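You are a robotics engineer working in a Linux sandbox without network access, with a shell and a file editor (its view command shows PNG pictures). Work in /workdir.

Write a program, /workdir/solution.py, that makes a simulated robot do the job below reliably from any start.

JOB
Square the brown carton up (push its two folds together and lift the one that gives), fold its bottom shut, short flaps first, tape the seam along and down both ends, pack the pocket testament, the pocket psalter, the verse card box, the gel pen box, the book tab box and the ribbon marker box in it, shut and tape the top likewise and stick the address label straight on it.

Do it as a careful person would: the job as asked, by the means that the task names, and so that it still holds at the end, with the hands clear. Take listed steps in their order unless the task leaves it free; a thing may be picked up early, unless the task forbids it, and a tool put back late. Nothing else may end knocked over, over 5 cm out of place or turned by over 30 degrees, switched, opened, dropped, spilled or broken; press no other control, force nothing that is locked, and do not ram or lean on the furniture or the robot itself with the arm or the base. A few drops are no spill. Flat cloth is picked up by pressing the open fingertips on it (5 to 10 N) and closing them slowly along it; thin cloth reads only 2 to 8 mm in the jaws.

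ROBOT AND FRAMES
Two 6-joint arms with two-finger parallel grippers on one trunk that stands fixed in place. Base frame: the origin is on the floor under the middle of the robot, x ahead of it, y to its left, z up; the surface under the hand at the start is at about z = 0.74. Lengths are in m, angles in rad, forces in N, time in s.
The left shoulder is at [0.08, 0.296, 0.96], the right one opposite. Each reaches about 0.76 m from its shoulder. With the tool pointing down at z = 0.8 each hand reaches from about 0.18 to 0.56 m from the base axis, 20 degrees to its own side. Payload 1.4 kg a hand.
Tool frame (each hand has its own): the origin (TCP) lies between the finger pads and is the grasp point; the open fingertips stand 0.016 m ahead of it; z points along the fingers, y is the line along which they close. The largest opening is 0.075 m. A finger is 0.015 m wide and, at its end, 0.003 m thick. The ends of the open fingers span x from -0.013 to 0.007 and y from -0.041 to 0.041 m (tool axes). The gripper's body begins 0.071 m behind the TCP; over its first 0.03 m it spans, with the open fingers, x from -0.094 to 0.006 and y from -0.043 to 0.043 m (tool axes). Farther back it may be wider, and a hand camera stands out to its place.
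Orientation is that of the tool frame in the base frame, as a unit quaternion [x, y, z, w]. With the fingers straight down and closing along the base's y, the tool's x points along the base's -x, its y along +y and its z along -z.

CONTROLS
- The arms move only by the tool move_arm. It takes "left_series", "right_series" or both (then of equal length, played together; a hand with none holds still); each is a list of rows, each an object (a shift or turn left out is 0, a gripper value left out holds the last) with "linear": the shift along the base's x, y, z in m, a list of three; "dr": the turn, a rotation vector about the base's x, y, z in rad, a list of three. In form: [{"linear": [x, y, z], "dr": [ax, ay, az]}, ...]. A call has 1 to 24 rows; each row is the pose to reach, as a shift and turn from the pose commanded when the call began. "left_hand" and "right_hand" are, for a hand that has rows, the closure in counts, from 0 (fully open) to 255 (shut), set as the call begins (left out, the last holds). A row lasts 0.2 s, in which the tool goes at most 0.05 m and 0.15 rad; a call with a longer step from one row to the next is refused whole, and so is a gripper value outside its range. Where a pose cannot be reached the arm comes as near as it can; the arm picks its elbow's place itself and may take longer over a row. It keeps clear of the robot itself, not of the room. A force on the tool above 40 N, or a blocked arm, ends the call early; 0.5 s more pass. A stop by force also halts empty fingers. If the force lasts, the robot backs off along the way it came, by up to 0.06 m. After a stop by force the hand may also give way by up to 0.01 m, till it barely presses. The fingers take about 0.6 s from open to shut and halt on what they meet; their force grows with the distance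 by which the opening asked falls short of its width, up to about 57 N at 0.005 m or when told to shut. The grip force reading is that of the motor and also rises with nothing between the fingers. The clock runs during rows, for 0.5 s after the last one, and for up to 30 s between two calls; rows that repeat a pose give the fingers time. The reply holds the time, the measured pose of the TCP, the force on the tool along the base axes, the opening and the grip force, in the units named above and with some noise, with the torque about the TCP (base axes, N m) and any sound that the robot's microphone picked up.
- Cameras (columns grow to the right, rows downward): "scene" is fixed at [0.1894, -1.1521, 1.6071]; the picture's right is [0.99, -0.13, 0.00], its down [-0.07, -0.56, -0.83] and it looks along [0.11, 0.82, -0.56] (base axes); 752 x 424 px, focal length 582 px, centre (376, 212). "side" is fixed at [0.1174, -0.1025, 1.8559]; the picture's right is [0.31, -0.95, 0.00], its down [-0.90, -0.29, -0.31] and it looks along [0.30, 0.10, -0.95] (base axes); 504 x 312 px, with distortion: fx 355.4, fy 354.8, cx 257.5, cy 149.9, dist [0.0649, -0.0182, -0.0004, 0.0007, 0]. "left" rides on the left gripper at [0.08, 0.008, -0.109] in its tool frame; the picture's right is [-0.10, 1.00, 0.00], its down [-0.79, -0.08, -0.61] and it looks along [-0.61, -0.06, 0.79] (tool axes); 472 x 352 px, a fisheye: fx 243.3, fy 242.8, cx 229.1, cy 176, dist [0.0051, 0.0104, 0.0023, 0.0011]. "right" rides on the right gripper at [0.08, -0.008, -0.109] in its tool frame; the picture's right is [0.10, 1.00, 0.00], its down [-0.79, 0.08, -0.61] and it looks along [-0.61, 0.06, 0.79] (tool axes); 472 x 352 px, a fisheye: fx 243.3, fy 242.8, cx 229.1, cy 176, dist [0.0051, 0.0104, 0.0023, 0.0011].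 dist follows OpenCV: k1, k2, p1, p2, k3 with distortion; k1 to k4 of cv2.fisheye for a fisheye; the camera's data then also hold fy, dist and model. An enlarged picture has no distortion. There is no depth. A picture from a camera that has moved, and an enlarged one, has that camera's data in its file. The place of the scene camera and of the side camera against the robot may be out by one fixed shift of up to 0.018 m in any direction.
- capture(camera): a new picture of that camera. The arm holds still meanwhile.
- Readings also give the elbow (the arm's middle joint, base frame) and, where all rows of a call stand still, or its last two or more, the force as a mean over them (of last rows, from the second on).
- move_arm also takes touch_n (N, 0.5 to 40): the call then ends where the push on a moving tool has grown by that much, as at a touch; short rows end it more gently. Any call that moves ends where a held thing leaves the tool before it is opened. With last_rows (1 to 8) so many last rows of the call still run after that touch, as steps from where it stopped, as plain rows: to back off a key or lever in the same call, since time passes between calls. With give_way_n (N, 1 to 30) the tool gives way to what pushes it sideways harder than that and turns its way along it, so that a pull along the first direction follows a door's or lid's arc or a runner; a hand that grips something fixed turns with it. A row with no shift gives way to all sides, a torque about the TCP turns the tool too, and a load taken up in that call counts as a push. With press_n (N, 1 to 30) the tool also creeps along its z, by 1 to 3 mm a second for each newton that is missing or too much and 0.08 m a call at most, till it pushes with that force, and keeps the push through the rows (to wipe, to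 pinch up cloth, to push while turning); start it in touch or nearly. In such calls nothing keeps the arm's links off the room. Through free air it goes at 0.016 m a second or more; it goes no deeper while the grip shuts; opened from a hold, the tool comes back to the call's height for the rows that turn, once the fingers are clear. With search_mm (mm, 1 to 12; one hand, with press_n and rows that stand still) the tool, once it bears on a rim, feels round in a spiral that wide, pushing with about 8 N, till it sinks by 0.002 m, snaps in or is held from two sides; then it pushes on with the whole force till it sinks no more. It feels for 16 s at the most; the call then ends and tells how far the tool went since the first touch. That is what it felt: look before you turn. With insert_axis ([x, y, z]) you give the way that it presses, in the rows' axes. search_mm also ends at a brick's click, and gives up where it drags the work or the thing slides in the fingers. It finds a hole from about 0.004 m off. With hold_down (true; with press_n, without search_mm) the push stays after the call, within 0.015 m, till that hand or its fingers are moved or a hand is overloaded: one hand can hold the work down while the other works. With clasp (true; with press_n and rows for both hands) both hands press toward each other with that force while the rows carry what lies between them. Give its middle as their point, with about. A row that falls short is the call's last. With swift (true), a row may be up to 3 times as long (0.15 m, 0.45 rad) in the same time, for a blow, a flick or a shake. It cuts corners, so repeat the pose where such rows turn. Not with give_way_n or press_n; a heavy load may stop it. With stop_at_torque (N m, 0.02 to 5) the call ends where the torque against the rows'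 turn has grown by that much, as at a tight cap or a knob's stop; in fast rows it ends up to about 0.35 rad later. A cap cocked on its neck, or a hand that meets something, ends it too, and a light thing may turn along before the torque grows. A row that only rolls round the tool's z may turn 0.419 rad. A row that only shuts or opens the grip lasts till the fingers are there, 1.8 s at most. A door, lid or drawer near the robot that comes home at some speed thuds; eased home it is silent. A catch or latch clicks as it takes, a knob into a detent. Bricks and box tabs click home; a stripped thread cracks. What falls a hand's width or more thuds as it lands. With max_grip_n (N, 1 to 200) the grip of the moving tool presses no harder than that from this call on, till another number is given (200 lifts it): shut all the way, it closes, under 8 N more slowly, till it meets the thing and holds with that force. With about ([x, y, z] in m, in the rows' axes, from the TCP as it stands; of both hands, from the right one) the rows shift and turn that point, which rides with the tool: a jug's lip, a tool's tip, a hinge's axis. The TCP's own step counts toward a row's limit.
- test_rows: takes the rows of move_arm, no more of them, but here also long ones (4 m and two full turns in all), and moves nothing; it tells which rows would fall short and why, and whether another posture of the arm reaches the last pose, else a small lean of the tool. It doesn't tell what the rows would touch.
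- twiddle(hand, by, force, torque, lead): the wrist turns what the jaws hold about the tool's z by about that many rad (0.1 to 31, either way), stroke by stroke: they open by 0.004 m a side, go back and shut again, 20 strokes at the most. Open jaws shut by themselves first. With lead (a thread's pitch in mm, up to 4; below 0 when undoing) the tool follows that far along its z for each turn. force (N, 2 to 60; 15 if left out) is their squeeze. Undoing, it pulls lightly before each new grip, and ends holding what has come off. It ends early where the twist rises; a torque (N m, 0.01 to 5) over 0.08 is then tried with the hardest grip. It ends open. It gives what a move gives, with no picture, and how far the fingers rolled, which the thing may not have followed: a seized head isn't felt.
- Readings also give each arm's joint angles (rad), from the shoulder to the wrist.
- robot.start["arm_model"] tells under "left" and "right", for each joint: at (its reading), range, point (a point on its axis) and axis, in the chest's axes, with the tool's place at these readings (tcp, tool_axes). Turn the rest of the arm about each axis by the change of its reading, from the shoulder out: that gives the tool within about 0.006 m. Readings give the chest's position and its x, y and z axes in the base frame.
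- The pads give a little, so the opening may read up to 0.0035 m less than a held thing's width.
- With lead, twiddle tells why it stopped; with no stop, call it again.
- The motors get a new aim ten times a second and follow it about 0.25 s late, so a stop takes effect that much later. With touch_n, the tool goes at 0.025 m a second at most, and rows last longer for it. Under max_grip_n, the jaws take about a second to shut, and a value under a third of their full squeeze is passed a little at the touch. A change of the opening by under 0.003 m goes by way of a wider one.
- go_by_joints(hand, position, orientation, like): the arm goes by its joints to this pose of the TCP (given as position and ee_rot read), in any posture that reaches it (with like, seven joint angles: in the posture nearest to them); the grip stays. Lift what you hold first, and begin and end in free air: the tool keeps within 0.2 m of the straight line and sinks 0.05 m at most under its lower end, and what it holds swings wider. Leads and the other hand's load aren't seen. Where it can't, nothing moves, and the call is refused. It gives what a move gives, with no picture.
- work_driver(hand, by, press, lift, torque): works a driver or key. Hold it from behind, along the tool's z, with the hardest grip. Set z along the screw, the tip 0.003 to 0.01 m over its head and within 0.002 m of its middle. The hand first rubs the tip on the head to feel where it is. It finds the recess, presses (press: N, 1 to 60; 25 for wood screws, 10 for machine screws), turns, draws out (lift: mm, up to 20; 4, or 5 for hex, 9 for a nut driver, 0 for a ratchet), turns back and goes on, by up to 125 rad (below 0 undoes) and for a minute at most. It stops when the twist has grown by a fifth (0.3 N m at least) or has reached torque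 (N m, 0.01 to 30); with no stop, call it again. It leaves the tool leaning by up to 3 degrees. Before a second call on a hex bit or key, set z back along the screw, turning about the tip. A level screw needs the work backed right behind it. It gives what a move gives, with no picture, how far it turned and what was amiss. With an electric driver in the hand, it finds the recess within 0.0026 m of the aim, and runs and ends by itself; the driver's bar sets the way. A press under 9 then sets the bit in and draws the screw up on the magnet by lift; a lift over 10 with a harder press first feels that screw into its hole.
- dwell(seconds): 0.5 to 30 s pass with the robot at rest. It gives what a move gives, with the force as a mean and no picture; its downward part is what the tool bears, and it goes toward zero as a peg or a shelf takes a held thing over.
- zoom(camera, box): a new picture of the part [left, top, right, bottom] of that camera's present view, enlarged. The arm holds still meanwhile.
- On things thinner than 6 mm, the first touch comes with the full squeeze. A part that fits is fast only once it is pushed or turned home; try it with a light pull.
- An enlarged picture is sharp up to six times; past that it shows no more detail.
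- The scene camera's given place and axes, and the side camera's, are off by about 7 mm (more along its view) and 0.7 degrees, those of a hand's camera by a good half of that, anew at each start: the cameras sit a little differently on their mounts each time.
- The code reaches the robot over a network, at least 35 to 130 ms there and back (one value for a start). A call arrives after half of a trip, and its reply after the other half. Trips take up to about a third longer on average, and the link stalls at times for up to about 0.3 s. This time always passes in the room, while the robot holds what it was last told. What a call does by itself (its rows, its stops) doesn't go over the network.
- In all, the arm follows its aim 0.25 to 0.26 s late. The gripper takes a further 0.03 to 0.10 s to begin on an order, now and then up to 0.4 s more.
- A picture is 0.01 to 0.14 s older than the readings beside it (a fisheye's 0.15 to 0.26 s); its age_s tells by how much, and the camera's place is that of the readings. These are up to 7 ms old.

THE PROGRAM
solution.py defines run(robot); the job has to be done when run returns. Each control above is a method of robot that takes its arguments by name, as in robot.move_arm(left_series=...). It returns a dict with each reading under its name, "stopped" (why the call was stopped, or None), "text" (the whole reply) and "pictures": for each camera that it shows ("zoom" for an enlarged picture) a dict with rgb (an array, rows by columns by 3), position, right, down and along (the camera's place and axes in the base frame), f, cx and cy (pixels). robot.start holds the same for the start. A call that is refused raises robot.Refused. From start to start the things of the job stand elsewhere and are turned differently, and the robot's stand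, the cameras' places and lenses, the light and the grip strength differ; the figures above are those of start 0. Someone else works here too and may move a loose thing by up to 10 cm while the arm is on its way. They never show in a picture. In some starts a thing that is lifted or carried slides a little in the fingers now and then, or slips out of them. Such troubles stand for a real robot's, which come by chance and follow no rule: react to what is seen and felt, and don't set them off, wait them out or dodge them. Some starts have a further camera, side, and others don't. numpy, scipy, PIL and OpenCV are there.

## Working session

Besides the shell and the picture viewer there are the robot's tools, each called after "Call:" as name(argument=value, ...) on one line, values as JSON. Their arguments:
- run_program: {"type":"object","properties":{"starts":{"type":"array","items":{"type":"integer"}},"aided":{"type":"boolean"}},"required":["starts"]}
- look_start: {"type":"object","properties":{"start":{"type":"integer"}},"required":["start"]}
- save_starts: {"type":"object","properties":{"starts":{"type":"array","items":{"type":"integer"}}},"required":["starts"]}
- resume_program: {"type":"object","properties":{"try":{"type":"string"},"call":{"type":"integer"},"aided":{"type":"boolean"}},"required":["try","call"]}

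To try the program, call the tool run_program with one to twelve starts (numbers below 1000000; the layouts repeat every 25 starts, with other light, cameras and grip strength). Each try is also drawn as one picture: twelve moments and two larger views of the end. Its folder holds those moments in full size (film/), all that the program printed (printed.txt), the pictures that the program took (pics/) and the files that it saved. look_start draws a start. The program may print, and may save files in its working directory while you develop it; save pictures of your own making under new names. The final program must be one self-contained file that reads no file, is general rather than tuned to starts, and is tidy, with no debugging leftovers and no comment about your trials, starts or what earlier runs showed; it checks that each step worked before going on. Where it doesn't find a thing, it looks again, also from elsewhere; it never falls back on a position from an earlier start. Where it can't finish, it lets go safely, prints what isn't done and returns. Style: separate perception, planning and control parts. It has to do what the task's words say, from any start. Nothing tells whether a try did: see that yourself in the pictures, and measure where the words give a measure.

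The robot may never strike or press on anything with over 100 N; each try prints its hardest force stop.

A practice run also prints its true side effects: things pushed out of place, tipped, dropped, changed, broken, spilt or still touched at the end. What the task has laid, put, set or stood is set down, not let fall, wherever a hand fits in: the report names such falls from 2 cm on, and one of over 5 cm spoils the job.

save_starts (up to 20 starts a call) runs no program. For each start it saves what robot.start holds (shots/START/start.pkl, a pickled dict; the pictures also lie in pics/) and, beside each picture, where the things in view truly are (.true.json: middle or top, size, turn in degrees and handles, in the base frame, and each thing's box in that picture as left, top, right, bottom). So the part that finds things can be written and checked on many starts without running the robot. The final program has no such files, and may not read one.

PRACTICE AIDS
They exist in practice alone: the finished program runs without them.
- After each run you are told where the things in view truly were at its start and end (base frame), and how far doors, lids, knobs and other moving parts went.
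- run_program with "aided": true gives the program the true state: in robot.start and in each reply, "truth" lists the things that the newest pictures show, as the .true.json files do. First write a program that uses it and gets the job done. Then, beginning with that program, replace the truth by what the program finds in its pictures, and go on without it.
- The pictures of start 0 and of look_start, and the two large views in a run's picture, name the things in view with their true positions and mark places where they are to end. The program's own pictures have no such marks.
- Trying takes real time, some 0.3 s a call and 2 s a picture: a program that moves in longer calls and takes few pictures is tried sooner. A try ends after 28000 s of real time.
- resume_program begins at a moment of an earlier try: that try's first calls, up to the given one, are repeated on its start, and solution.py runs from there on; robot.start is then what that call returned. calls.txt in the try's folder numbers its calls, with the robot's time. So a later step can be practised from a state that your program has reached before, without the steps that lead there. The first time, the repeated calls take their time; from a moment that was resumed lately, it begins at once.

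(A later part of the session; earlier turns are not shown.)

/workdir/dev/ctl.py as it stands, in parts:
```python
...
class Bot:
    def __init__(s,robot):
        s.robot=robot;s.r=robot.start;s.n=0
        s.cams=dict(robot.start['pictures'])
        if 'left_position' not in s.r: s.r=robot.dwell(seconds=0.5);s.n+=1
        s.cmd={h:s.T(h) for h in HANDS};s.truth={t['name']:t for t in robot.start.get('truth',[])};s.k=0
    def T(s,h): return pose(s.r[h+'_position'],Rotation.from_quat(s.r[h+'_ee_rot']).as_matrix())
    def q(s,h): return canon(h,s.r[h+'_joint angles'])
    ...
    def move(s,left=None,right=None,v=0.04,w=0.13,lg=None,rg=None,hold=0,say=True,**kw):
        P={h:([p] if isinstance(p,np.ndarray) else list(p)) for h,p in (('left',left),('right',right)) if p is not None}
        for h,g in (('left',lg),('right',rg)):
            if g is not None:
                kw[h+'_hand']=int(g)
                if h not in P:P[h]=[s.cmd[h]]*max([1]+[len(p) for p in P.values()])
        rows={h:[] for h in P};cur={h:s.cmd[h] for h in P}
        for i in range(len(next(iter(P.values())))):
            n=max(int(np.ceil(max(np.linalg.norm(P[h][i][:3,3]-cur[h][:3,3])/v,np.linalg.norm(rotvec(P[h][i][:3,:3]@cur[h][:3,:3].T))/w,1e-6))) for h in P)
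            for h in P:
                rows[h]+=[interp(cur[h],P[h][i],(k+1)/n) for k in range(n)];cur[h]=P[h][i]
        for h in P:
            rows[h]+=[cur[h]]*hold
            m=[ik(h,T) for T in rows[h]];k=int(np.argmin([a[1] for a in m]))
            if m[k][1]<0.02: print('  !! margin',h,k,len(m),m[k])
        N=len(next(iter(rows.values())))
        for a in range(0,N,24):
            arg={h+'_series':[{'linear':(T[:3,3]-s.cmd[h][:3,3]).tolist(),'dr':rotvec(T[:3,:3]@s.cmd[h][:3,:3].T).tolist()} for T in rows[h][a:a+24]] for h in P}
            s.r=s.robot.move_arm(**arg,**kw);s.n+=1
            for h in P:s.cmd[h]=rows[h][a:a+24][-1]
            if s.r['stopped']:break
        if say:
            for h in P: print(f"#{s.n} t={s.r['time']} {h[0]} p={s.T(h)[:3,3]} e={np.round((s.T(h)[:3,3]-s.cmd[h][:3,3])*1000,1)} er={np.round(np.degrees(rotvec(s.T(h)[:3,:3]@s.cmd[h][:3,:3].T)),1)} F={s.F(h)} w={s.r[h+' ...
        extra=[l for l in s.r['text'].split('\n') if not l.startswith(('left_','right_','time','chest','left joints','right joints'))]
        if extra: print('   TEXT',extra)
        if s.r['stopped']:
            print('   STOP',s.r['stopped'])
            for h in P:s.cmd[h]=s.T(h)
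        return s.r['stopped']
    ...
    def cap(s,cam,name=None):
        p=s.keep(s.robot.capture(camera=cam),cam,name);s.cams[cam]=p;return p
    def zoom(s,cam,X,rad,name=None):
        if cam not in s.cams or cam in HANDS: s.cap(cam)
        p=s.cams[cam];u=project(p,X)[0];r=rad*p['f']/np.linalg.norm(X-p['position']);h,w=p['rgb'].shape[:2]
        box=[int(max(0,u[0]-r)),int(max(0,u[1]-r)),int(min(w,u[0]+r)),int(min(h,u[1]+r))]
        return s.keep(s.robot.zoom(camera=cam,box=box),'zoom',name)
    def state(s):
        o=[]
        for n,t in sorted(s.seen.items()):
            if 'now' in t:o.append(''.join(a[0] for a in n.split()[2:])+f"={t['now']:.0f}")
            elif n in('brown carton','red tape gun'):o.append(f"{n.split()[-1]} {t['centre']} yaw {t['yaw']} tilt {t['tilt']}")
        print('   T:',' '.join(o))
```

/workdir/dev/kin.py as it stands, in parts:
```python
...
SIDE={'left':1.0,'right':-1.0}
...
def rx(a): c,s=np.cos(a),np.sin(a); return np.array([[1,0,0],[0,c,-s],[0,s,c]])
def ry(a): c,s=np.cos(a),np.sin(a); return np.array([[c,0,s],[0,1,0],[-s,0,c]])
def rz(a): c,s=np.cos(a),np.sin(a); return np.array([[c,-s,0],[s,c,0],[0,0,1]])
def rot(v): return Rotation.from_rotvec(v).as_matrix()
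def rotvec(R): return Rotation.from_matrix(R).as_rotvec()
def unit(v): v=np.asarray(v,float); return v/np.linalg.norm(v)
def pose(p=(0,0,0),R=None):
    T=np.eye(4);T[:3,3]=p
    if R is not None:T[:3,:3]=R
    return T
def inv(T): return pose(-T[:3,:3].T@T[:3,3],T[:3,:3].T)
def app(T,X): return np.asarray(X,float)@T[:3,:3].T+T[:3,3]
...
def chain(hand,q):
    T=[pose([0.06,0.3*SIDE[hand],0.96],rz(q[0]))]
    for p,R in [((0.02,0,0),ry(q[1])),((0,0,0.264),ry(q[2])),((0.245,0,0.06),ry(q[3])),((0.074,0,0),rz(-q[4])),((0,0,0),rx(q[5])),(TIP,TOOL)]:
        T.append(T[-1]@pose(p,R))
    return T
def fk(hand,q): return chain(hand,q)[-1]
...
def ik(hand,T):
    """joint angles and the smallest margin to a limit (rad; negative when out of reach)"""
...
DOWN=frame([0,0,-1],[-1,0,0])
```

```bash
cd /workdir; python3 - <<'E'
import pickle,cv2,numpy as np
D,T=pickle.load(open('runs/006_start4/data.pkl','rb'))
D2,T2=pickle.load(open('runs/006_start10/data.pkl','rb'))
for n,t in T.items():
    if 'carton' in n or 'gun' in n or 'feed' in n or 'sheet' in n: print(t)
print(list(T))
ims=[d['pic']['rgb'][:,:,::-1] for d in D[1::10]+D2[3::10]]
cv2.imwrite('view/a.png',np.vstack([np.hstack(ims[i:i+3]) for i in range(0,12,3)]))
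E
```

```text
{'name': 'brown carton', 'centre': [0.387, 0.07, 0.742], 'size': [0.22, 0.101, 0.004], 'yaw': -90.0, 'tilt': 0, 'foot_top_z': [0.74, 0.743]}
{'name': 'brown carton inside', 'top': [0.342, 0.07, 0.818], 'size': [0.208, 0.138], 'yaw': -90.0}
{'name': 'brown carton back bottom flap', 'centre': [0.298, -0.08, 0.751], 'handles': [[0.268, -0.116, 0.751]], 'moves': 'turns', 'axis': [0.0, -1.0, 0.0], 'pivot': [0.336, -0.08, 0.751], 'now': 0.0, 'shut_open': [90.0, 0.0]}
{'name': 'brown carton right bottom flap', 'centre': [0.302, -0.115, 0.744], 'handles': [[0.272, -0.091, 0.744]], 'moves': 'turns', 'axis': [0.0, 1.0, -0.03], 'pivot': [0.34, -0.115, 0.744], 'now': -0.0, 'shut_open': [90.0, 0.0]}
{'name': 'brown carton front bottom flap', 'centre': [0.298, 0.07, 0.742], 'handles': [[0.268, 0.106, 0.742]], 'moves': 'turns', 'axis': [0.0, 1.0, 0.0], 'pivot': [0.336, 0.07, 0.742], 'now': 0.0, 'shut_open': [90.0, 0.0]}
{'name': 'brown carton back wall', 'centre': [0.387, -0.08, 0.751], 'moves': 'turns', 'axis': [-1.0, 0.0, 0.0], 'pivot': [0.387, -0.19, 0.749], 'now': 178.0, 'shut_open': [90.0, 0.0]}
{'name': 'brown carton left bottom flap', 'centre': [0.302, 0.105, 0.748], 'handles': [[0.272, 0.081, 0.749]], 'moves': 'turns', 'axis': [0.0, -1.0, 0.03], 'pivot': [0.34, 0.105, 0.748], 'now': 0.0, 'shut_open': [90.0, 0.0]}
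{'name': 'brown carton right wall', 'centre': [0.387, -0.115, 0.744], 'moves': 'turns', 'axis': [-1.0, 0.0, 0.0], 'pivot': [0.387, -0.04, 0.743], 'now': 2.0, 'shut_open': [90.0, 0.0]}
{'name': 'brown carton left wall', 'centre': [0.387, 0.105, 0.748], 'moves': 'turns', 'axis': [-1.0, 0.0, 0.0], 'pivot': [0.387, 0.03, 0.749], 'now': 2.0, 'shut_open': [90.0, 0.0]}
{'name': 'label feeder', 'centre': [0.368, -0.425, 0.777], 'size': [0.12, 0.118, 0.075], 'yaw': -90.0, 'tilt': 0, 'foot_top_z': [0.74, 0.815]}
{'name': 'red tape gun', 'centre': [0.426, -0.282, 0.769], 'size': [0.307, 0.125, 0.058], 'yaw': 3.0, 'tilt': 0, 'foot_top_z': [0.74, 0.798], 'handles': [[0.333, -0.304, 0.769]]}
{'name': 'brown carton left top flap', 'centre': [0.472, 0.105, 0.748], 'handles': [[0.502, 0.105, 0.748]], 'moves': 'turns', 'axis': [0.0, 1.0, -0.03], 'pivot': [0.434, 0.105, 0.748], 'now': 0.0, 'shut_open': [90.0, 0.0]}
{'name': 'brown carton front top flap', 'centre': [0.476, 0.07, 0.742], 'handles': [[0.506, 0.07, 0.742]], 'moves': 'turns', 'axis': [0.0, -1.0, 0.0], 'pivot': [0.438, 0.07, 0.742], 'now': 0.0, 'shut_open': [90.0, 0.0]}
{'name': 'brown carton back top flap', 'centre': [0.476, -0.08, 0.751], 'handles': [[0.506, -0.08, 0.751]], 'moves': 'turns', 'axis': [0.0, 1.0, 0.0], 'pivot': [0.438, -0.08, 0.751], 'now': 0.0, 'shut_open': [90.0, 0.0]}
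{'name': 'brown carton right top flap', 'centre': [0.472, -0.115, 0.744], 'handles': [[0.502, -0.115, 0.744]], 'moves': 'turns', 'axis': [0.0, -1.0, 0.03], 'pivot': [0.434, -0.115, 0.744], 'now': -0.0, 'shut_open': [90.0, 0.0]}
['brown carton', 'pocket testament', 'brown carton inside', 'pocket psalter', 'verse card box', 'gel pen box', 'book tab box', 'ribbon marker box', 'address label', 'brown carton back bottom flap', 'brown carton right bottom flap', 'brown carton front bottom flap', 'brown carton back wall', 'brown carton left bottom flap', 'brown carton right wall', 'brown carton left wall', 'label feeder', 'short wall panel', 'long wall panel', 'end wall panel', 'red tape gun', 'brown carton left top flap', 'brown carton front top flap', 'brown carton back top flap', 'panel holder', 'brown carton right top flap']
```

View /workdir/view/a.png

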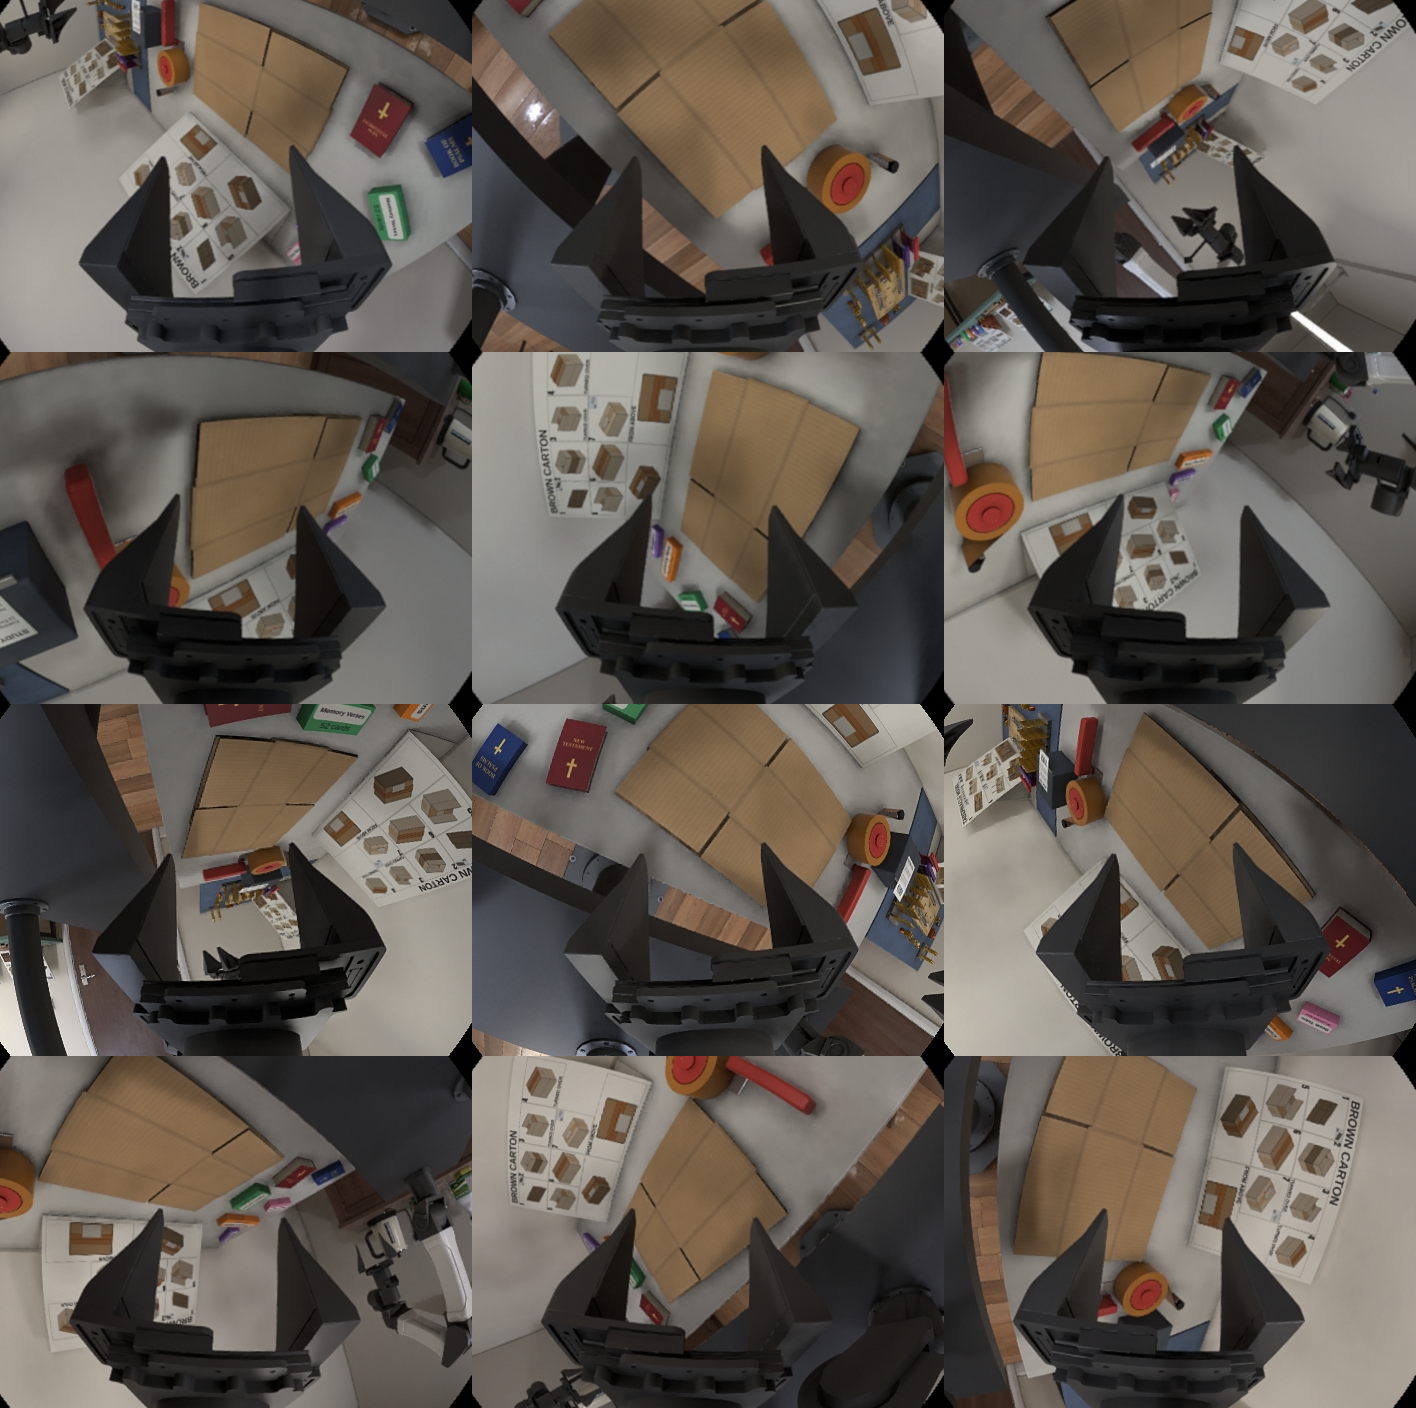

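```bash
cd /workdir; cat > dev/vis.py <<'E'
import numpy as np,cv2
from kin import *
from scipy.optimize import least_squares
class View:
    def __init__(s,p,T=None):
        s.rgb=p['rgb'];s.img=p['rgb'].astype(np.float32);s.f=np.array([p['f'],p.get('fy',p['f'])]);s.c=np.array([p['cx'],p['cy']])-0.5
        s.model=p.get('model');s.k=p.get('dist')
        U,_,V=np.linalg.svd(np.c_[p['right'],p['down'],p['along']])
        s.T0=pose(p['position'],U@V);s.T=s.T0 if T is None else T
    def proj(s,X,T=None):
        T=s.T if T is None else T
        c=(np.atleast_2d(X)-T[:3,3])@T[:3,:3]
        if s.model=='fisheye':
            r=np.hypot(c[:,0],c[:,1])+1e-12;th=np.arctan2(r,c[:,2]);k=s.k;t2=th*th
            return s.c+s.f*c[:,:2]*(th*(1+t2*(k[0]+t2*(k[1]+t2*(k[2]+t2*k[3]))))/r)[:,None]
        n=c[:,:2]/np.maximum(c[:,2:],1e-3)
        if s.model=='radial':
            r2=(n*n).sum(1,keepdims=True);n=n*(1+s.k[0]*r2+s.k[1]*r2*r2)
        return s.c+s.f*n
    def rays(s,u):
        n=(np.atleast_2d(u)-s.c)/s.f
        if s.model=='fisheye':
            d=np.linalg.norm(n,axis=1)+1e-12;th=d.copy();k=s.k
            for _ in range(6): t2=th*th;th=d/(1+t2*(k[0]+t2*(k[1]+t2*(k[2]+t2*k[3]))))
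            v=np.c_[n*(np.sin(th)/d)[:,None],np.cos(th)]
        else: v=np.c_[n,np.ones(len(n))];v/=np.linalg.norm(v,axis=1,keepdims=True)
        return v@s.T[:3,:3].T
    def on_plane(s,u,z):
        r=s.rays(u);return s.T[:3,3]+r*((z-s.T[2,3])/r[:,2])[:,None]
    def sample(s,u):
        u=u.astype(np.float32);return cv2.remap(s.img,u[...,0],u[...,1],cv2.INTER_LINEAR)
TH=0.003;L=0.22;W=0.15;FL=0.075
def panels(sq,fl=None):
    """boxes (pose, half sizes) in the carton frame: x bottom->top, y right->left, z front->back, origin mid of front wall's inner face"""
    fl=fl or {};out={}
    c,s=np.cos(sq),np.sin(sq)
    A=np.array([0,L/2,0]);B=-A;d=np.array([0,-W*c,W*s])
    for n,p,q in(('f',B,A),('l',A,A+d),('b',A+d,B+d),('r',B+d,B)):
        y=unit(q-p);Tw=pose((p+q)/2,np.c_[[1,0,0],y,np.cross([1,0,0],y)])   # z inward
        hw=np.linalg.norm(q-p)/2;hh=0.0505 if n in'fb' else 0.047
        out[n]=(Tw@pose([0,0,-TH/2]),np.array([hh,hw,TH/2]))
        for e,sg in(('b',-1),('t',1)):
            out[n+e]=(Tw@pose([sg*hh,0,-TH/2],ry(-sg*fl.get(n+e,0)))@pose([sg*FL/2,0,0]),np.array([FL/2,hw-0.003,TH/2]))
    return out
def hits(boxes,o,X):
    """entry and exit parameter of rays o->X for each box"""
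    t0=[];
    for T,h in boxes:
        a=(o-T[:3,3])@T[:3,:3];d=(X-o)@T[:3,:3];d=np.where(np.abs(d)<1e-12,1e-12,d)
        t1=(-h-a)/d;t2=(h-a)/d;lo=np.minimum(t1,t2).max(1);hi=np.maximum(t1,t2).min(1)
        t0.append(np.where((lo<hi)&(hi>0),lo,np.inf))
    return np.array(t0)
def outline(boxes,o,step=0.006,gap=0.004):
    P=[];N=[];I=[];D=[]
    for i,(T,h) in enumerate(boxes):
        a=(o-T[:3,3])@T[:3,:3]
        for k in range(3):
            if h[k]<0.005:continue
            u,v=(k+1)%3,(k+2)%3
            for su in(-1,1):
                for sv in(-1,1):
                    if (su*a[u]>h[u])==(sv*a[v]>h[v]):continue
                    n=max(2,int(2*h[k]/step));p=np.zeros((n,3));p[:,u]=su*h[u];p[:,v]=sv*h[v];p[:,k]=(np.arange(n)+.5)/n*2*h[k]-h[k]
                    e=np.eye(3)[k];m=unit(np.cross(e,p[0]-a));m*=np.sign(m[u]*su+m[v]*sv)
                    P.append(p);N.append(np.tile(T[:3,:3]@m,(n,1)));D.append(np.tile(T[:3,k],(n,1)));I+=[i]*n
    P=np.vstack(P);N=np.vstack(N);D=np.vstack(D);I=np.array(I)
    X=place(boxes,I,P)
    ok=np.isinf(hits(boxes,o,X+N*0.0003)).all(0)&np.isinf(hits(boxes,o,X+N*gap)).all(0)&np.isinf(hits(boxes,o,X+N*gap/2)).all(0)
    return I[ok],P[ok],X[ok],N[ok],D[ok]
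def place(boxes,I,P):
    Ts=np.array([b[0] for b in boxes])[I];return np.einsum('nij,nj->ni',Ts[:,:3,:3],P)+Ts[:,:3,3]
def chroma(c):
    l=np.log(c+6.0);return np.stack([l[...,0]-l[...,1],l[...,1]-l[...,2]],-1)
def find_edges(v,X,N,D,like,reach):
    u=v.proj(X);t=v.proj(X+D*1e-3)-u;n=np.c_[t[:,1],-t[:,0]];n/=np.linalg.norm(n,axis=1,keepdims=True)+1e-12
    n*=np.sign(((v.proj(X+N*1e-3)-u)*n).sum(1))[:,None]
    s=np.arange(-reach-4,reach+4.1,0.5);U=u[:,None]+s[None,:,None]*n[:,None];c=v.sample(U);p=like(c)
    cs=np.cumsum(p,1);k=6
    sc=((cs[:,k:-k]-cs[:,:-2*k])-(cs[:,2*k:]-cs[:,k:-k]))/k;sc=sc[:,2:-2]
    j=(sc-0.15*np.abs(s[k+2:-k-2])/reach).argmax(1);r=np.arange(len(u));q=sc[r,j];j=j+k+2
    w=c[r[:,None],j[:,None]+np.arange(-7,8)];f=w[...,0]-w[...,2]
    g=np.maximum(f[:,:-1]-f[:,1:],0)**2;off=s[j]+(g*(np.arange(-7,7)+.5)*.5).sum(1)/(g.sum(1)+1e-6)
    e=u+n*off[:,None];h,wd=v.img.shape[:2]
    ok=(q>0.5)&(w[:,-1].mean(1)>0.35*w[:,0].mean(1))&(e[:,0]>5)&(e[:,1]>5)&(e[:,0]<wd-6)&(e[:,1]<h-6)
    return ok,e,n
E
cat > dev/t1.py <<'E'
import pickle,sys
from vis import *
np.set_printoptions(precision=1,suppress=True,linewidth=200)
D,Tr=pickle.load(open(f'../runs/{sys.argv[1]}/data.pkl','rb'))
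c=Tr['brown carton'];C=pose([*c['centre'][:2],0.743],rz(np.radians(c['yaw']+90)))
boxes=[(C@T,h) for T,h in panels(np.radians(2.3)).values()]
ims=[];out=[]
for h in('left','right'):
  S=np.array([d['pic']['rgb'].mean(2) for d in D if d['hand']==h]);grip=cv2.dilate((np.percentile(S,80,axis=0)<70).astype(np.uint8),np.ones((9,9)))>0
  for d in D:
    if d['hand']!=h:continue
    v=View(d['pic'])
    G=app(C,np.array([[x,y,0.008] for x in np.linspace(-.08,.08,9) for y in np.linspace(-.2,.06,12)]))
    cc=v.sample(v.proj(G)[None])[0];cc=cc[cc.mean(1)>60];ref=np.median(chroma(cc),0)
    like=lambda c:np.exp(-0.5*(((chroma(c)-ref)/[0.09,0.14])**2).sum(-1)**2)
    x=np.zeros(6);f=lambda x:pose(v.T0[:3,3]+x[3:],rot(x[:3])@v.T0[:3,:3])
    for reach in(35,25,12,6,4,3):
        I,P,X,N,Dd=outline(boxes,v.T[:3,3]);ok,e,n=find_edges(v,X,N,Dd,like,reach)
        ei=np.clip(e.round().astype(int),0,[471,351]);ok&=~grip[ei[:,1],ei[:,0]]
        r=least_squares(lambda x:np.r_[((v.proj(X[ok],f(x))-e[ok])*n[ok]).sum(1),x[3:]/0.02*reach/3],x,loss='cauchy',f_scale=reach/6);x=r.x;v.T=f(x)
    sd=np.sqrt(np.diag(np.linalg.inv(r.jac.T@r.jac)))
    Tt=v.T@inv(v.T0)@d['T']
    print(h[0],ok.sum(),round(np.median(np.abs(r.fun)),2),'q',np.degrees(d['q']).round(),'rot(tool)',np.degrees(x[:3]@d['T'][:3,:3]),'tcp',(Tt[:3,3]-d['T'][:3,3])*1000,'sd',round(sd[3:].max()*1000,1))
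    out.append(dict(d,X=X[ok],e=e[ok],n=n[ok],Tc=v.T))
    im=v.rgb[:,:,::-1].copy()
    for p in v.proj(X[ok]):cv2.circle(im,tuple(p.round().astype(int)),0,(0,255,0),-1)
    ims.append(im)
pickle.dump((out,C),open(f'/tmp/{sys.argv[1]}.pkl','wb'))
ims=ims[::10];cv2.imwrite('../view/a.png',np.vstack([np.hstack(ims[i:i+3]) for i in range(0,6,3)]))
E
cd dev; time python3 t1.py 006_start10 >/tmp/o; python3 t1.py 006_start4 | awk 'NR%2'
```

```text
l 177 0.17 q [21. -8. 29. 76. 54.  2.] rot(tool) [-3.7 -0.3  3.4] tcp [-11.5   0.7 -10.1] sd 3.6
l 192 0.2 q [-18. -24.  21.  71.   9.   7.] rot(tool) [-3.9 -1.6  2.3] tcp [-4.2  2.  -0.3] sd 3.5
l 123 0.14 q [-52.   8.  13.  45.  -8.  31.] rot(tool) [-4.6  1.4  2.1] tcp [ -0.9 -12.5   1.6] sd 4.1
l 168 0.15 q [-72.   4.  26.  49. -28.  69.] rot(tool) [-2.   2.6  1.8] tcp [  3.3 -11.8  10.4] sd 3.3
l 171 0.18 q [-67.  18. -17.  71. -18.  82.] rot(tool) [-0.8  3.8  2.6] tcp [ -0.2 -19.4   4. ] sd 5.6
l 132 0.22 q [-62.  36. -21.  75. -13.  58.] rot(tool) [-2.8  3.6  2.3] tcp [  3.1 -15.1   0.8] sd 3.9
l 181 0.25 q [-60. -58.  65.  50. -26.  56.] rot(tool) [-4.7  1.4  1.1] tcp [-0.  -1.8  8.6] sd 3.9
l 199 0.25 q [-25. -67.  46.  63.  11.  93.] rot(tool) [-2.9  2.5  2.1] tcp [0.5 4.4 7.5] sd 3.6
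l 139 0.14 q [  1. -17.  43.  56.  51.  95.] rot(tool) [-0.6  3.7  3.4] tcp [-2.7 -9.4 -7. ] sd 4.7
l 195 0.35 q [-22. -34.  56.  39.  24.  49.] rot(tool) [-3.3  1.2  2.8] tcp [ 2.5  4.2 -2.7] sd 2.4
l 144 0.24 q [ -2. -52.  64.  40.  45.  80.] rot(tool) [-2.5  2.   2.7] tcp [ 1.5  5.7 -5. ] sd 3.6
l 167 0.13 q [-78.   1.  54.   8. -48.  95.] rot(tool) [-0.9  3.1  1.6] tcp [-2.4 -9.  13.7] sd 2.7
l 164 0.24 q [-73.   1.  32.  37. -34.  59.] rot(tool) [-3.1  2.4  2. ] tcp [ -1.4 -10.    8.9] sd 2.8
l 129 0.13 q [-47.  37. -31.  87. -28.  50.] rot(tool) [-4.7  2.   1.4] tcp [ -0.5 -10.2   4.7] sd 6.2
l 189 0.19 q [-18.  -0.   5.  88.   8.  52.] rot(tool) [-4.   1.5  2.3] tcp [ 1.8  2.8 -3. ] sd 3.4
r 183 0.25 q [ -7.  -1.  47.  39. -36.  -7.] rot(tool) [-0.6  3.1  1.6] tcp [ 2.8 -7.8 -4. ] sd 2.5
r 171 0.12 q [ 28.  -1.  26.  36. -15.  -6.] rot(tool) [-1.   3.9  0.8] tcp [  6.9 -19.4 -12.2] sd 1.5
r 194 0.12 q [ 26. -15.  -3.  78.   4. -51.] rot(tool) [-3.7  1.6 -0.3] tcp [  8.3 -12.3 -10.9] sd 6.3
r 172 0.11 q [ 34.  -1.  12.  53.   8. -67.] rot(tool) [-3.6  0.7 -0.5] tcp [  7.6 -11.7 -10.7] sd 3.2
r 144 0.13 q [ 70.  15. -10.  76.  15. -41.] rot(tool) [-3.3  2.3 -1.5] tcp [ 17.3 -19.5  -3.9] sd 5.2
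r 189 0.1 q [ 73. -15.  42.  38.  44. -32.] rot(tool) [-2.   2.1 -3.6] tcp [ 16.  -14.2  -5.4] sd 2.0
r 189 0.09 q [ 81. -18.  31.  56.  34. -83.] rot(tool) [-3.2 -0.5 -2.8] tcp [ 13.4 -10.7 -10.1] sd 2.6
r 157 0.11 q [ 34. -53.  59.  48. -13. -89.] rot(tool) [-3.3 -0.8  0.6] tcp [  9.1  -9.2 -10.1] sd 3.1
r 136 0.1 q [ 40. -34.  63.   7.  -1. -56.] rot(tool) [-3.7  1.7 -0. ] tcp [ 12.5 -13.1 -14.7] sd 2.1
r 204 0.22 q [  6. -39.  57.  42. -35. -25.] rot(tool) [-1.8  2.7  1.3] tcp [  5.1 -11.8 -10.6] sd 2.6
r 178 0.14 q [ -5. -14.  29.  63. -49. -14.] rot(tool) [-0.7  2.1  2.4] tcp [ 0.9 -7.5 -6.4] sd 2.7
r 135 0.15 q [ 72.  -8.  40.  17.  24. -49.] rot(tool) [-3.6  2.  -2.3] tcp [ 17.7 -16.3 -10. ] sd 4.0
r 106 0.13 q [ 64.  10.  18.  27.   9. -19.] rot(tool) [-2.7  3.8 -1.4] tcp [ 16.2 -24.2 -10.3] sd 4.3
r 122 0.1 q [ 32.  57. -46.  82. -25. -24.] rot(tool) [-1.1  2.8  1.7] tcp [  8.3 -14.9  -6. ] sd 1.7
r 136 0.07 q [ 31.  28.  -7.  68. -29. -55.] rot(tool) [-2.7  1.7  2. ] tcp [  9.3 -10.3  -5.6] sd 1.6
real	0m4.863s
user	0m4.632s
sys	0m0.305s
```

View /workdir/view/a.png

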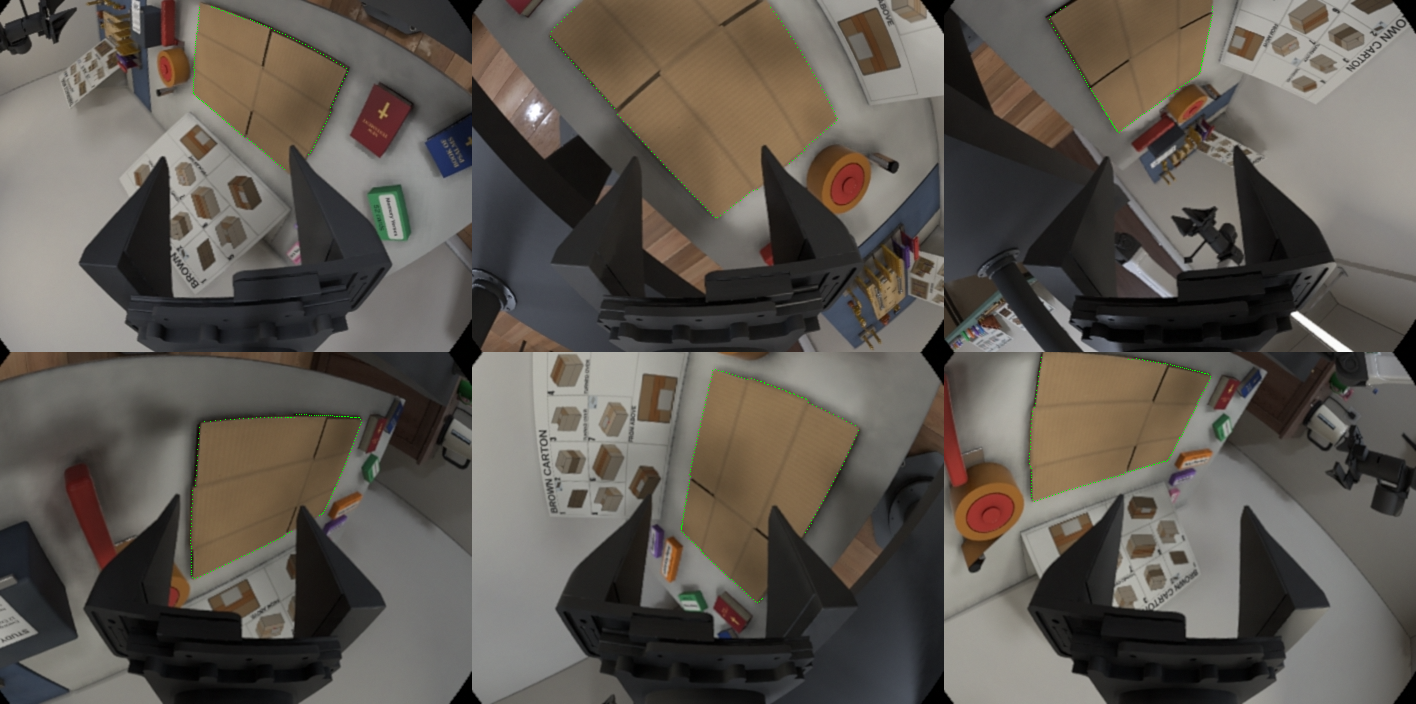

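```bash
cd /workdir/dev; python3 - <<'E'
import re
s=open('t1.py').read()
s=s.replace("I,P,X,N,Dd=outline(boxes,v.T[:3,3]);","""I,P,X,N,Dd=outline(top,v.T[:3,3]);
        bot=np.isfinite(hits(low,v.T[:3,3],X+N*0.0005)).any(0)|np.isfinite(hits(low,v.T[:3,3],X+N*0.003)).any(0);X,N,Dd=X[~bot|KEEP],N[~bot|KEEP],Dd[~bot|KEEP]
        """).replace("ims=[];","""KEEP=True
PP=panels(np.radians(2.3));top=[(C@T@pose([0,0,-TH/2]),h*[1,1,0.01]) for n,(T,h) in PP.items() if n[0] in 'lb'];low=[(C@T,h) for n,(T,h) in PP.items() if n[0] in 'fr']
ims=[];""")
open('t1.py','w').write(s)
E
python3 t1.py 006_start10 >/tmp/o; python3 t1.py 006_start4 >/tmp/o2; head -5 /tmp/o2
cat > t2.py <<'E'
import pickle,sys
from vis import *
np.set_printoptions(precision=2,suppress=True,linewidth=200)
MASS=[(1,[0,0,.13],1.4),(2,[.12,0,.05],1.0),(3,[.05,0,.02],.45),(4,[.03,0,0],.4),(5,[.08,0,0],.6)]
def grav(h,q):
    T=chain(h,q);ax=[2,1,1,1,2,0];sg=[1,1,1,1,-1,1];t=np.zeros(6)
    for i,c,m in MASS:
        p=app(T[i],c)
        for j in range(i+1): t[j]+=sg[j]*T[j][:3,ax[j]]@np.cross(p-T[j][:3,3],[0,0,-9.81*m])
    return t
for run in sys.argv[1:]:
  D,C=pickle.load(open(f'/tmp/{run}.pkl','rb'))
  for h in('left','right'):
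    E=[d for d in D if d['hand']==h]
    for d in E:
        d['v']=View(d['pic']);d['q']=ik(h,d['T'])[0] if 0 else d['q'];d['g']=grav(h,d['q']);d['mount']=inv(fk(h,d['q']))@d['v'].T0
    groups=dict(off=6,mr=3,mp=3,flex=6,back=6,bp=3,br=3)
    prior=dict(off=.05,mr=.03,mp=.006,flex=.02,back=.02,bp=.01,br=.02)
    for use in(['off','mr','mp'],['off','mr','mp','flex'],['off','mr','mp','back'],['off','mr','mp','flex','back'],list(groups)):
        def un(x):
            o={g:np.zeros(n) for g,n in groups.items()};i=0
            for g in use:o[g]=x[i:i+groups[g]];i+=groups[g]
            return o
        def cam(o,d): return pose(o['bp'],rot(o['br']))@fk(h,d['q']+o['off']+o['flex']*d['g']+o['back']*np.tanh(d['g']/0.05))@d['mount']@pose(o['mp'],rot(o['mr']))
        def res(x):
            o=un(x);return np.concatenate([((d['v'].proj(d['X'][::3],cam(o,d))-d['e'][::3])*d['n'][::3]).sum(1) for d in E]+[o[g]/prior[g] for g in use])
        r=least_squares(res,np.zeros(sum(groups[g] for g in use)),loss='soft_l1',x_scale=0.01,max_nfev=25);o=un(r.x)
        print(run,h,'med',round(np.median(np.abs(r.fun)),2),*[f"{g}={o[g]*(1000 if g[-1]=='p' else 57.3)}" for g in use])
E
time python3 t2.py 006_start4 006_start10
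```

```text
l 176 0.09 q [21. -8. 29. 76. 54.  2.] rot(tool) [-3.5  0.5  3.5] tcp [ -1.9   0.1 -15.2] sd 3.3
l 198 0.12 q [ 17. -26.  43.  61.  39.  17.] rot(tool) [-2.8  0.5  3.2] tcp [  3.5   4.6 -11. ] sd 2.9
l 189 0.12 q [-18. -24.  21.  71.   9.   7.] rot(tool) [-3.  -1.2  2.9] tcp [ 6.8  3.1 -3.5] sd 3.5
l 149 0.1 q [-31.   2.  -6.  72.   1. -10.] rot(tool) [-2.9 -2.1  2.4] tcp [ 3.6  0.4 -2.6] sd 3.8
l 121 0.09 q [-52.   8.  13.  45.  -8.  31.] rot(tool) [-3.7  0.2  2.3] tcp [ 3.5 -4.5  1.1] sd 2.6
006_start4 left med 0.67 off=[-1.55 -0.37  0.25 -1.35 -3.35  1.35] mr=[-0.14  0.55  0.15] mp=[-2.32 -3.41  2.44]
006_start4 left med 0.56 off=[-1.79 -2.43  1.   -2.41 -3.53  2.37] mr=[-0.06  0.68 -1.07] mp=[ 1.39 -1.78  2.87] flex=[-0.    0.17  0.2   0.16 -0.63  0.  ]
006_start4 left med 0.5 off=[-1.68 -0.87  0.53 -1.83 -3.53  1.92] mr=[-0.21  0.75 -0.49] mp=[-2.43 -2.33  1.53] back=[-0.    0.62  0.08  0.08 -0.18  0.  ]
006_start4 left med 0.43 off=[-1.74 -1.94  0.23 -2.16 -3.55  2.03] mr=[-0.15  0.57 -0.73] mp=[ 0.57 -1.88  2.44] flex=[ 0.    0.1   0.23  0.11 -0.25  0.  ] back=[-0.    0.41  0.04  0.06 -0.12  0.  ]
006_start4 left med 0.35 off=[-0.98 -1.37  0.51 -2.4  -3.56  1.36] mr=[-0.14  0.17 -0.07] mp=[ 1.79 -1.68  2.14] flex=[-0.    0.12  0.23  0.3   0.64  0.  ] back=[-0.    0.37  0.08  0.07 -0.03  0.  ] bp=[ 4.68 -9.13  4.36] br=[-0.45 -0.4  -0.61]
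006_start4 right med 1.2 off=[-2.14  0.65  0.14  2.8  -1.   -2.  ] mr=[ 0.95 -0.16  0.54] mp=[-9.55  2.18  5.57]
006_start4 right med 1.05 off=[-2.2   0.49 -1.72  3.16 -1.   -1.64] mr=[ 0.73 -0.22  0.16] mp=[-8.11 -1.42  8.37] flex=[-0.    0.02  0.2   0.95  0.42  0.  ]
006_start4 right med 1.15 off=[-2.24  0.71 -0.12  2.66 -1.12 -1.94] mr=[ 1.02 -0.22  0.32] mp=[-8.83  1.94  5.78] back=[ 0.   -0.02 -0.02  0.49  0.03  0.  ]
006_start4 right med 1.02 off=[-2.14  0.25 -1.43  3.23 -0.96 -1.62] mr=[ 0.53 -0.23  0.16] mp=[-8.36 -2.37  8.87] flex=[ 0.    0.    0.2   1.   -1.13 -0.  ] back=[ 0.    0.26 -0.21 -0.11  0.46  0.  ]
006_start4 right med 0.35 off=[-0.84 -0.67  0.58  3.86 -1.07 -1.78] mr=[-0.09 -1.35  1.03] mp=[-2.63 -0.24 -0.03] flex=[ 0.    0.08 -0.    0.51  0.64 -0.  ] back=[0.   0.15 0.09 0.04 0.18 0.  ] bp=[26.75 -4.14 -5.84] br=[-0.21 -0.61  0.5 ]
006_start10 left med 0.72 off=[ 1.04 -0.06  0.53 -1.5   3.66  4.75] mr=[-0.26  0.44  0.92] mp=[-2.47  4.6  -6.79]
006_start10 left med 0.55 off=[ 0.97 -1.37 -0.25 -1.83  3.56  4.46] mr=[-0.22 -0.02  0.81] mp=[ 0.41  4.04 -6.4 ] flex=[0.   0.15 0.24 0.3  0.44 0.  ]
006_start10 left med 0.67 off=[ 0.95 -0.49 -0.01 -1.27  3.54  5.71] mr=[-0.49  0.84  0.04] mp=[-3.22  2.62 -6.87] back=[-0.    0.66 -0.    0.26  0.08  0.  ]
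006_start10 left med 0.49 off=[ 0.9  -1.55  0.06 -1.68  3.48  5.37] mr=[-0.4   0.46  0.05] mp=[-0.91  2.23 -5.72] flex=[0.   0.13 0.11 0.39 0.36 0.  ] back=[-0.    0.35  0.01  0.21  0.07  0.  ]
006_start10 left med 0.33 off=[ 0.39 -1.07  0.76 -2.42  3.53  4.21] mr=[-0.18  0.12  0.33] mp=[ 0.04  1.64 -2.12] flex=[-0.    0.1   0.05  0.68  1.6  -0.  ] back=[-0.    0.33  0.12  0.19  0.08  0.  ] bp=[13.76  4.78  3.77] br=[-0.17 -0.72 -0.47]
006_start10 right med 0.53 off=[ 0.28 -0.13  0.12 -0.32  1.31  1.32] mr=[ 0.07 -0.1   0.27] mp=[ 5.12 -5.08 -5.43]
006_start10 right med 0.48 off=[ 0.36 -0.68  1.04 -0.88  1.38  1.83] mr=[ 0.08  0.26 -0.  ] mp=[ 3.49 -4.4  -5.54] flex=[ 0.    0.05 -0.08  0.49 -0.44  0.  ]
006_start10 right med 0.53 off=[ 0.35 -0.33  0.15 -0.45  1.36  1.49] mr=[0.04 0.03 0.23] mp=[ 4.42 -5.09 -5.34] back=[-0.    0.19  0.02  0.15 -0.06  0.  ]
006_start10 right med 0.42 off=[ 0.36 -0.75  0.8  -0.77  1.38  1.81] mr=[ 0.05  0.2  -0.01] mp=[ 3.83 -4.64 -5.3 ] flex=[ 0.    0.03 -0.08  0.34 -0.76 -0.  ] back=[-0.    0.18  0.12  0.09  0.13  0.  ]
006_start10 right med 0.3 off=[-0.42 -0.19  0.38 -0.98  1.45  1.14] mr=[ 0.05 -0.06  0.36] mp=[ 4.7  -5.4  -4.19] flex=[-0.    0.08  0.06  0.48  0.91  0.  ] back=[-0.    0.08  0.06  0.15  0.08  0.  ] bp=[6.92 9.28 3.7 ] br=[ 0.42 -0.62  0.46]
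real	0m12.157s
user	0m23.406s
sys	0m0.151s
```

```bash
cd /workdir/dev
cat >> kin.py <<'E'
MASS=[(1,[0,0,.13],1.4),(2,[.12,0,.05],1.0),(3,[.05,0,.02],.45),(4,[.03,0,0],.4),(5,[.08,0,0],.6)]
def axes(T): return np.array([T[0][:3,2],T[1][:3,1],T[2][:3,1],T[3][:3,1],-T[4][:3,2],T[5][:3,0]])
def grav(h,q):
    T=chain(h,q);A=axes(T);O=np.array([t[:3,3] for t in T[:6]]);t=np.zeros(6)
    for i,c,m in MASS:
        r=app(T[i],c)-O[:i+1];t[:i+1]+=9.81*m*(A[:i+1,1]*r[:,0]-A[:i+1,0]*r[:,1])
    return t
FLEX=np.radians([0,.1,.1,.5,.7,0]);BACK=np.radians([0,.25,.1,.1,.1,0])
def sag(h,q): g=grav(h,q);return FLEX*g+BACK*np.tanh(g/0.05)
class Calib:
    def __init__(s,h,x=None):
        s.h=h;s.x=x=np.zeros(18) if x is None else x
        o=np.array([0.06,0.3*SIDE[h],0.96])
        s.off=x[:6];s.base=pose(o+x[6:9],rot(x[9:12]))@pose(-o);s.mount=pose(x[12:15],rot(x[15:18]))
    def at(s,q,sg): return s.base@fk(s.h,q+s.off+sg)
    def true(s,T): q=ik(s.h,T)[0];return s.at(q,sag(s.h,q))@inv(fk(s.h,q))@T
    def read(s,T):
        U=inv(s.base)@T;q=ik(s.h,U)[0];return fk(s.h,q-s.off-sag(s.h,q-s.off))@inv(fk(s.h,q))@U
PRIOR=np.r_[np.radians([1,1,1,3,3,3]),[.012]*3,np.radians([.6,.6,.01]),[.004]*3,np.radians([.4]*3)]
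E
cat > t3.py <<'E'
import pickle,sys
from vis import *
np.set_printoptions(precision=2,suppress=True,linewidth=200)
rng=np.random.default_rng(0)
for run in sys.argv[1:]:
  D,C=pickle.load(open(f'/tmp/{run}.pkl','rb'));out={}
  for h in('left','right'):
    A=[d for d in D if d['hand']==h]
    for d in A:
        d['v']=View(d['pic']);d['q']=ik(h,d['T'])[0];d['s']=sag(h,d['q']);d['mount']=inv(fk(h,d['q']))@d['v'].T0
    M=np.array([np.r_[d['mount'][:3,3],rotvec(d['mount'][:3,:3])] for d in A]);print(M.mean(0).round(4).tolist(),M.std(0)*1000)
    def fit(E):
        def res(x):
            c=Calib(h,x);return np.concatenate([((d['v'].proj(d['X'][::3],c.at(d['q'],d['s'])@d['mount']@c.mount)-d['e'][::3])*d['n'][::3]).sum(1)/2 for d in E]+[x/PRIOR])
        r=least_squares(res,np.zeros(18),loss='soft_l1',x_scale=0.01,max_nfev=25);return Calib(h,r.x),np.median(np.abs(r.fun))*2
    c,m=fit(A);print(run,h,m,c.x/PRIOR);out[h]=c.x
    for n in(6,8,12):
        e=[]
        for k in range(4):
            c2,_=fit([A[i] for i in rng.choice(30,n,replace=False)])
            e.append(np.sqrt(np.mean([np.sum((c.true(d['T'])[:3,3]-c2.true(d['T'])[:3,3])**2) for d in A]))*1000)
        print(n,np.array(e))
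  pickle.dump(out,open(f'cal{run.split("start")[1]}.pkl','wb'))
E
python3 t3.py 006_start4 006_start10
```

```text
[0.0802, 0.0075, -0.1091, -0.4956, -0.5466, 1.6025] [0.33 0.38 0.23 1.16 1.25 0.72]
006_start4 left 0.39630741043592166 [-1.58 -0.71  1.13 -0.93 -1.17  0.41 -0.01 -0.13  0.56 -0.8  -0.73 -0.01  0.49 -0.81  0.95 -0.2   0.28  0.13]
6 [4.05 5.7  2.67 4.43]
8 [2.42 1.62 4.85 2.3 ]
12 [1.61 3.22 2.13 1.71]
[0.0802, -0.0077, -0.1094, -0.5338, -0.4851, 1.4153] [0.19 0.21 0.15 1.16 0.98 1.15]
006_start4 right 0.3565261361244825 [-0.39 -1.18  0.22  1.25 -0.34 -0.1   1.57  0.02 -0.35 -0.54 -0.85 -0.   -1.67 -0.02  0.06 -0.24 -0.8  -0.25]
6 [3.84 2.01 1.47 2.27]
8 [4.09 1.31 1.54 2.63]
12 [1.58 0.7  2.11 0.91]
[0.0801, 0.0078, -0.1089, -0.4957, -0.5481, 1.6011] [0.3  0.26 0.21 1.15 1.57 0.87]
006_start10 left 0.38732040562780207 [-0.07 -1.08  0.35 -0.76  1.18  1.46  0.38  0.59  0.38  0.32 -0.44 -0.   -0.02  0.57 -0.84 -0.53  0.52  0.54]
6 [1.35 3.45 2.16 2.85]
8 [1.31 2.04 1.89 0.9 ]
12 [1.12 1.98 1.15 1.35]
[0.08, -0.0079, -0.1094, -0.5333, -0.4833, 1.416] [0.21 0.22 0.14 1.27 1.24 1.01]
006_start10 right 0.359043378383063 [ 0.06 -0.66  0.23 -0.29  0.49  0.5  -0.02  0.25  0.04  0.71 -1.02  0.    0.97 -1.19 -1.24  0.07  0.41  0.18]
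6 [2.05 3.13 2.25 1.82]
8 [1.31 0.84 1.4  1.74]
12 [0.68 1.44 1.45 0.91]
```

```bash
cd /workdir/dev; python3 - <<'E'
s=open('ctl.py').read()
s=s.replace("def __init__(s,robot):","def __init__(s,robot,start):\n        s.cal={h:Calib(h,x) for h,x in pickle.load(open(f'/workdir/dev/cal{start}.pkl','rb')).items()}")
s=s.replace("def T(s,h): return pose(","def T(s,h): return s.cal[h].true(s.Tr(h))\n    def Tr(s,h): return pose(")
s=s.replace("            m=[ik(h,T) for T in rows[h]]","            rd[h]=[s.cal[h].read(T) for T in rows[h]]\n            m=[ik(h,T) for T in rd[h]]")
s=s.replace("rows={h:[] for h in P};","rd={};rows={h:[] for h in P};")
s=s.replace("""            arg={h+'_series':[{'linear':(T[:3,3]-s.cmd[h][:3,3]).tolist(),'dr':rotvec(T[:3,:3]@s.cmd[h][:3,:3].T).tolist()} for T in rows[h][a:a+24]] for h in P}""","""            c0={h:s.cal[h].read(s.cmd[h]) for h in P}
            arg={h+'_series':[{'linear':(T[:3,3]-c0[h][:3,3]).tolist(),'dr':rotvec(T[:3,:3]@c0[h][:3,:3].T).tolist()} for T in rd[h][a:a+24]] for h in P}""")
s=s.replace("""            print('   STOP',s.r['stopped'])
""","")
s=s.replace("        if s.r['stopped']:\n            for","        if s.r['stopped'] or 'out of reach' in s.r['text']:\n            for")
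s=s.replace("def zoom(s,cam,X,rad,name=None):","def zoom(s,cam,X,rad,name=None):\n        X=np.asarray(X,float)")
open('ctl.py','w').write(s)
E
cat > ../solution.py <<'E'
import sys; sys.path.insert(0,'/workdir/dev')
from ctl import *
def run(robot):
    b=Bot(robot,10)
    c=b.truth['brown carton']
    C=pose([*c['centre'][:2],0.74],rz(np.radians(c['yaw']+90)))
    def tip(x,y,z,R=DOWN): return C@pose([x,y,z],R)@pose([0.003,0,-0.016])
    def look(n):
        b.zoom('scene',app(C,[0,-0.08,0.08]),0.17,n);b.state()
    d=np.radians
    b.move(left=tip(0,0.125,0.06),right=tip(-0.01,-0.28,0.08,rx(d(12))@DOWN),lg=255,rg=255)
    b.move(left=tip(0,0.122,0.001),right=tip(-0.01,-0.275,0.001,rx(d(12))@DOWN),v=0.02)
    b.move(left=tip(0,0.113,0.0),right=tip(-0.01,-0.262,0.001,rx(d(12))@DOWN),v=0.004,hold=2)
    def arc(a,pre=0.006):
        R=rx(d(12+min(a,40)*0.6))@DOWN;a=d(a)
        p=np.array([-0.01,-0.11-0.15*np.cos(a),0.003+0.15*np.sin(a)])
        p=p+R[:,2]*min(0.008+a*0.02,0.02)-R[:,1]*(0.006-pre)
        return tip(*p,R)
    b.move(right=arc(2.5),v=0.003,hold=2);b.cap('right','r');b.state()
    b.move(right=[arc(a) for a in np.arange(4,21,2)]);look('20')
    b.move(right=[arc(a) for a in np.arange(25,61,5)]);look('60')
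    b.move(right=[arc(a) for a in np.arange(65,91,5)]);look('90')
    b.move(right=[arc(a) for a in np.arange(85,49,-5)]);look('50')
    b.move(right=[arc(a) for a in np.arange(55,91,5)])
    b.move(left=tip(0,0.116,0.003,rx(d(-35))@DOWN),w=0.08);look('90')
    b.move(right=[arc(a) for a in np.arange(95,116,5)]);look('115')
    b.move(right=[arc(a) for a in np.arange(110,49,-5)]);look('50')
    robot.dwell(seconds=10);b.n+=1;look('later')
E
```

```text
(no output)
```

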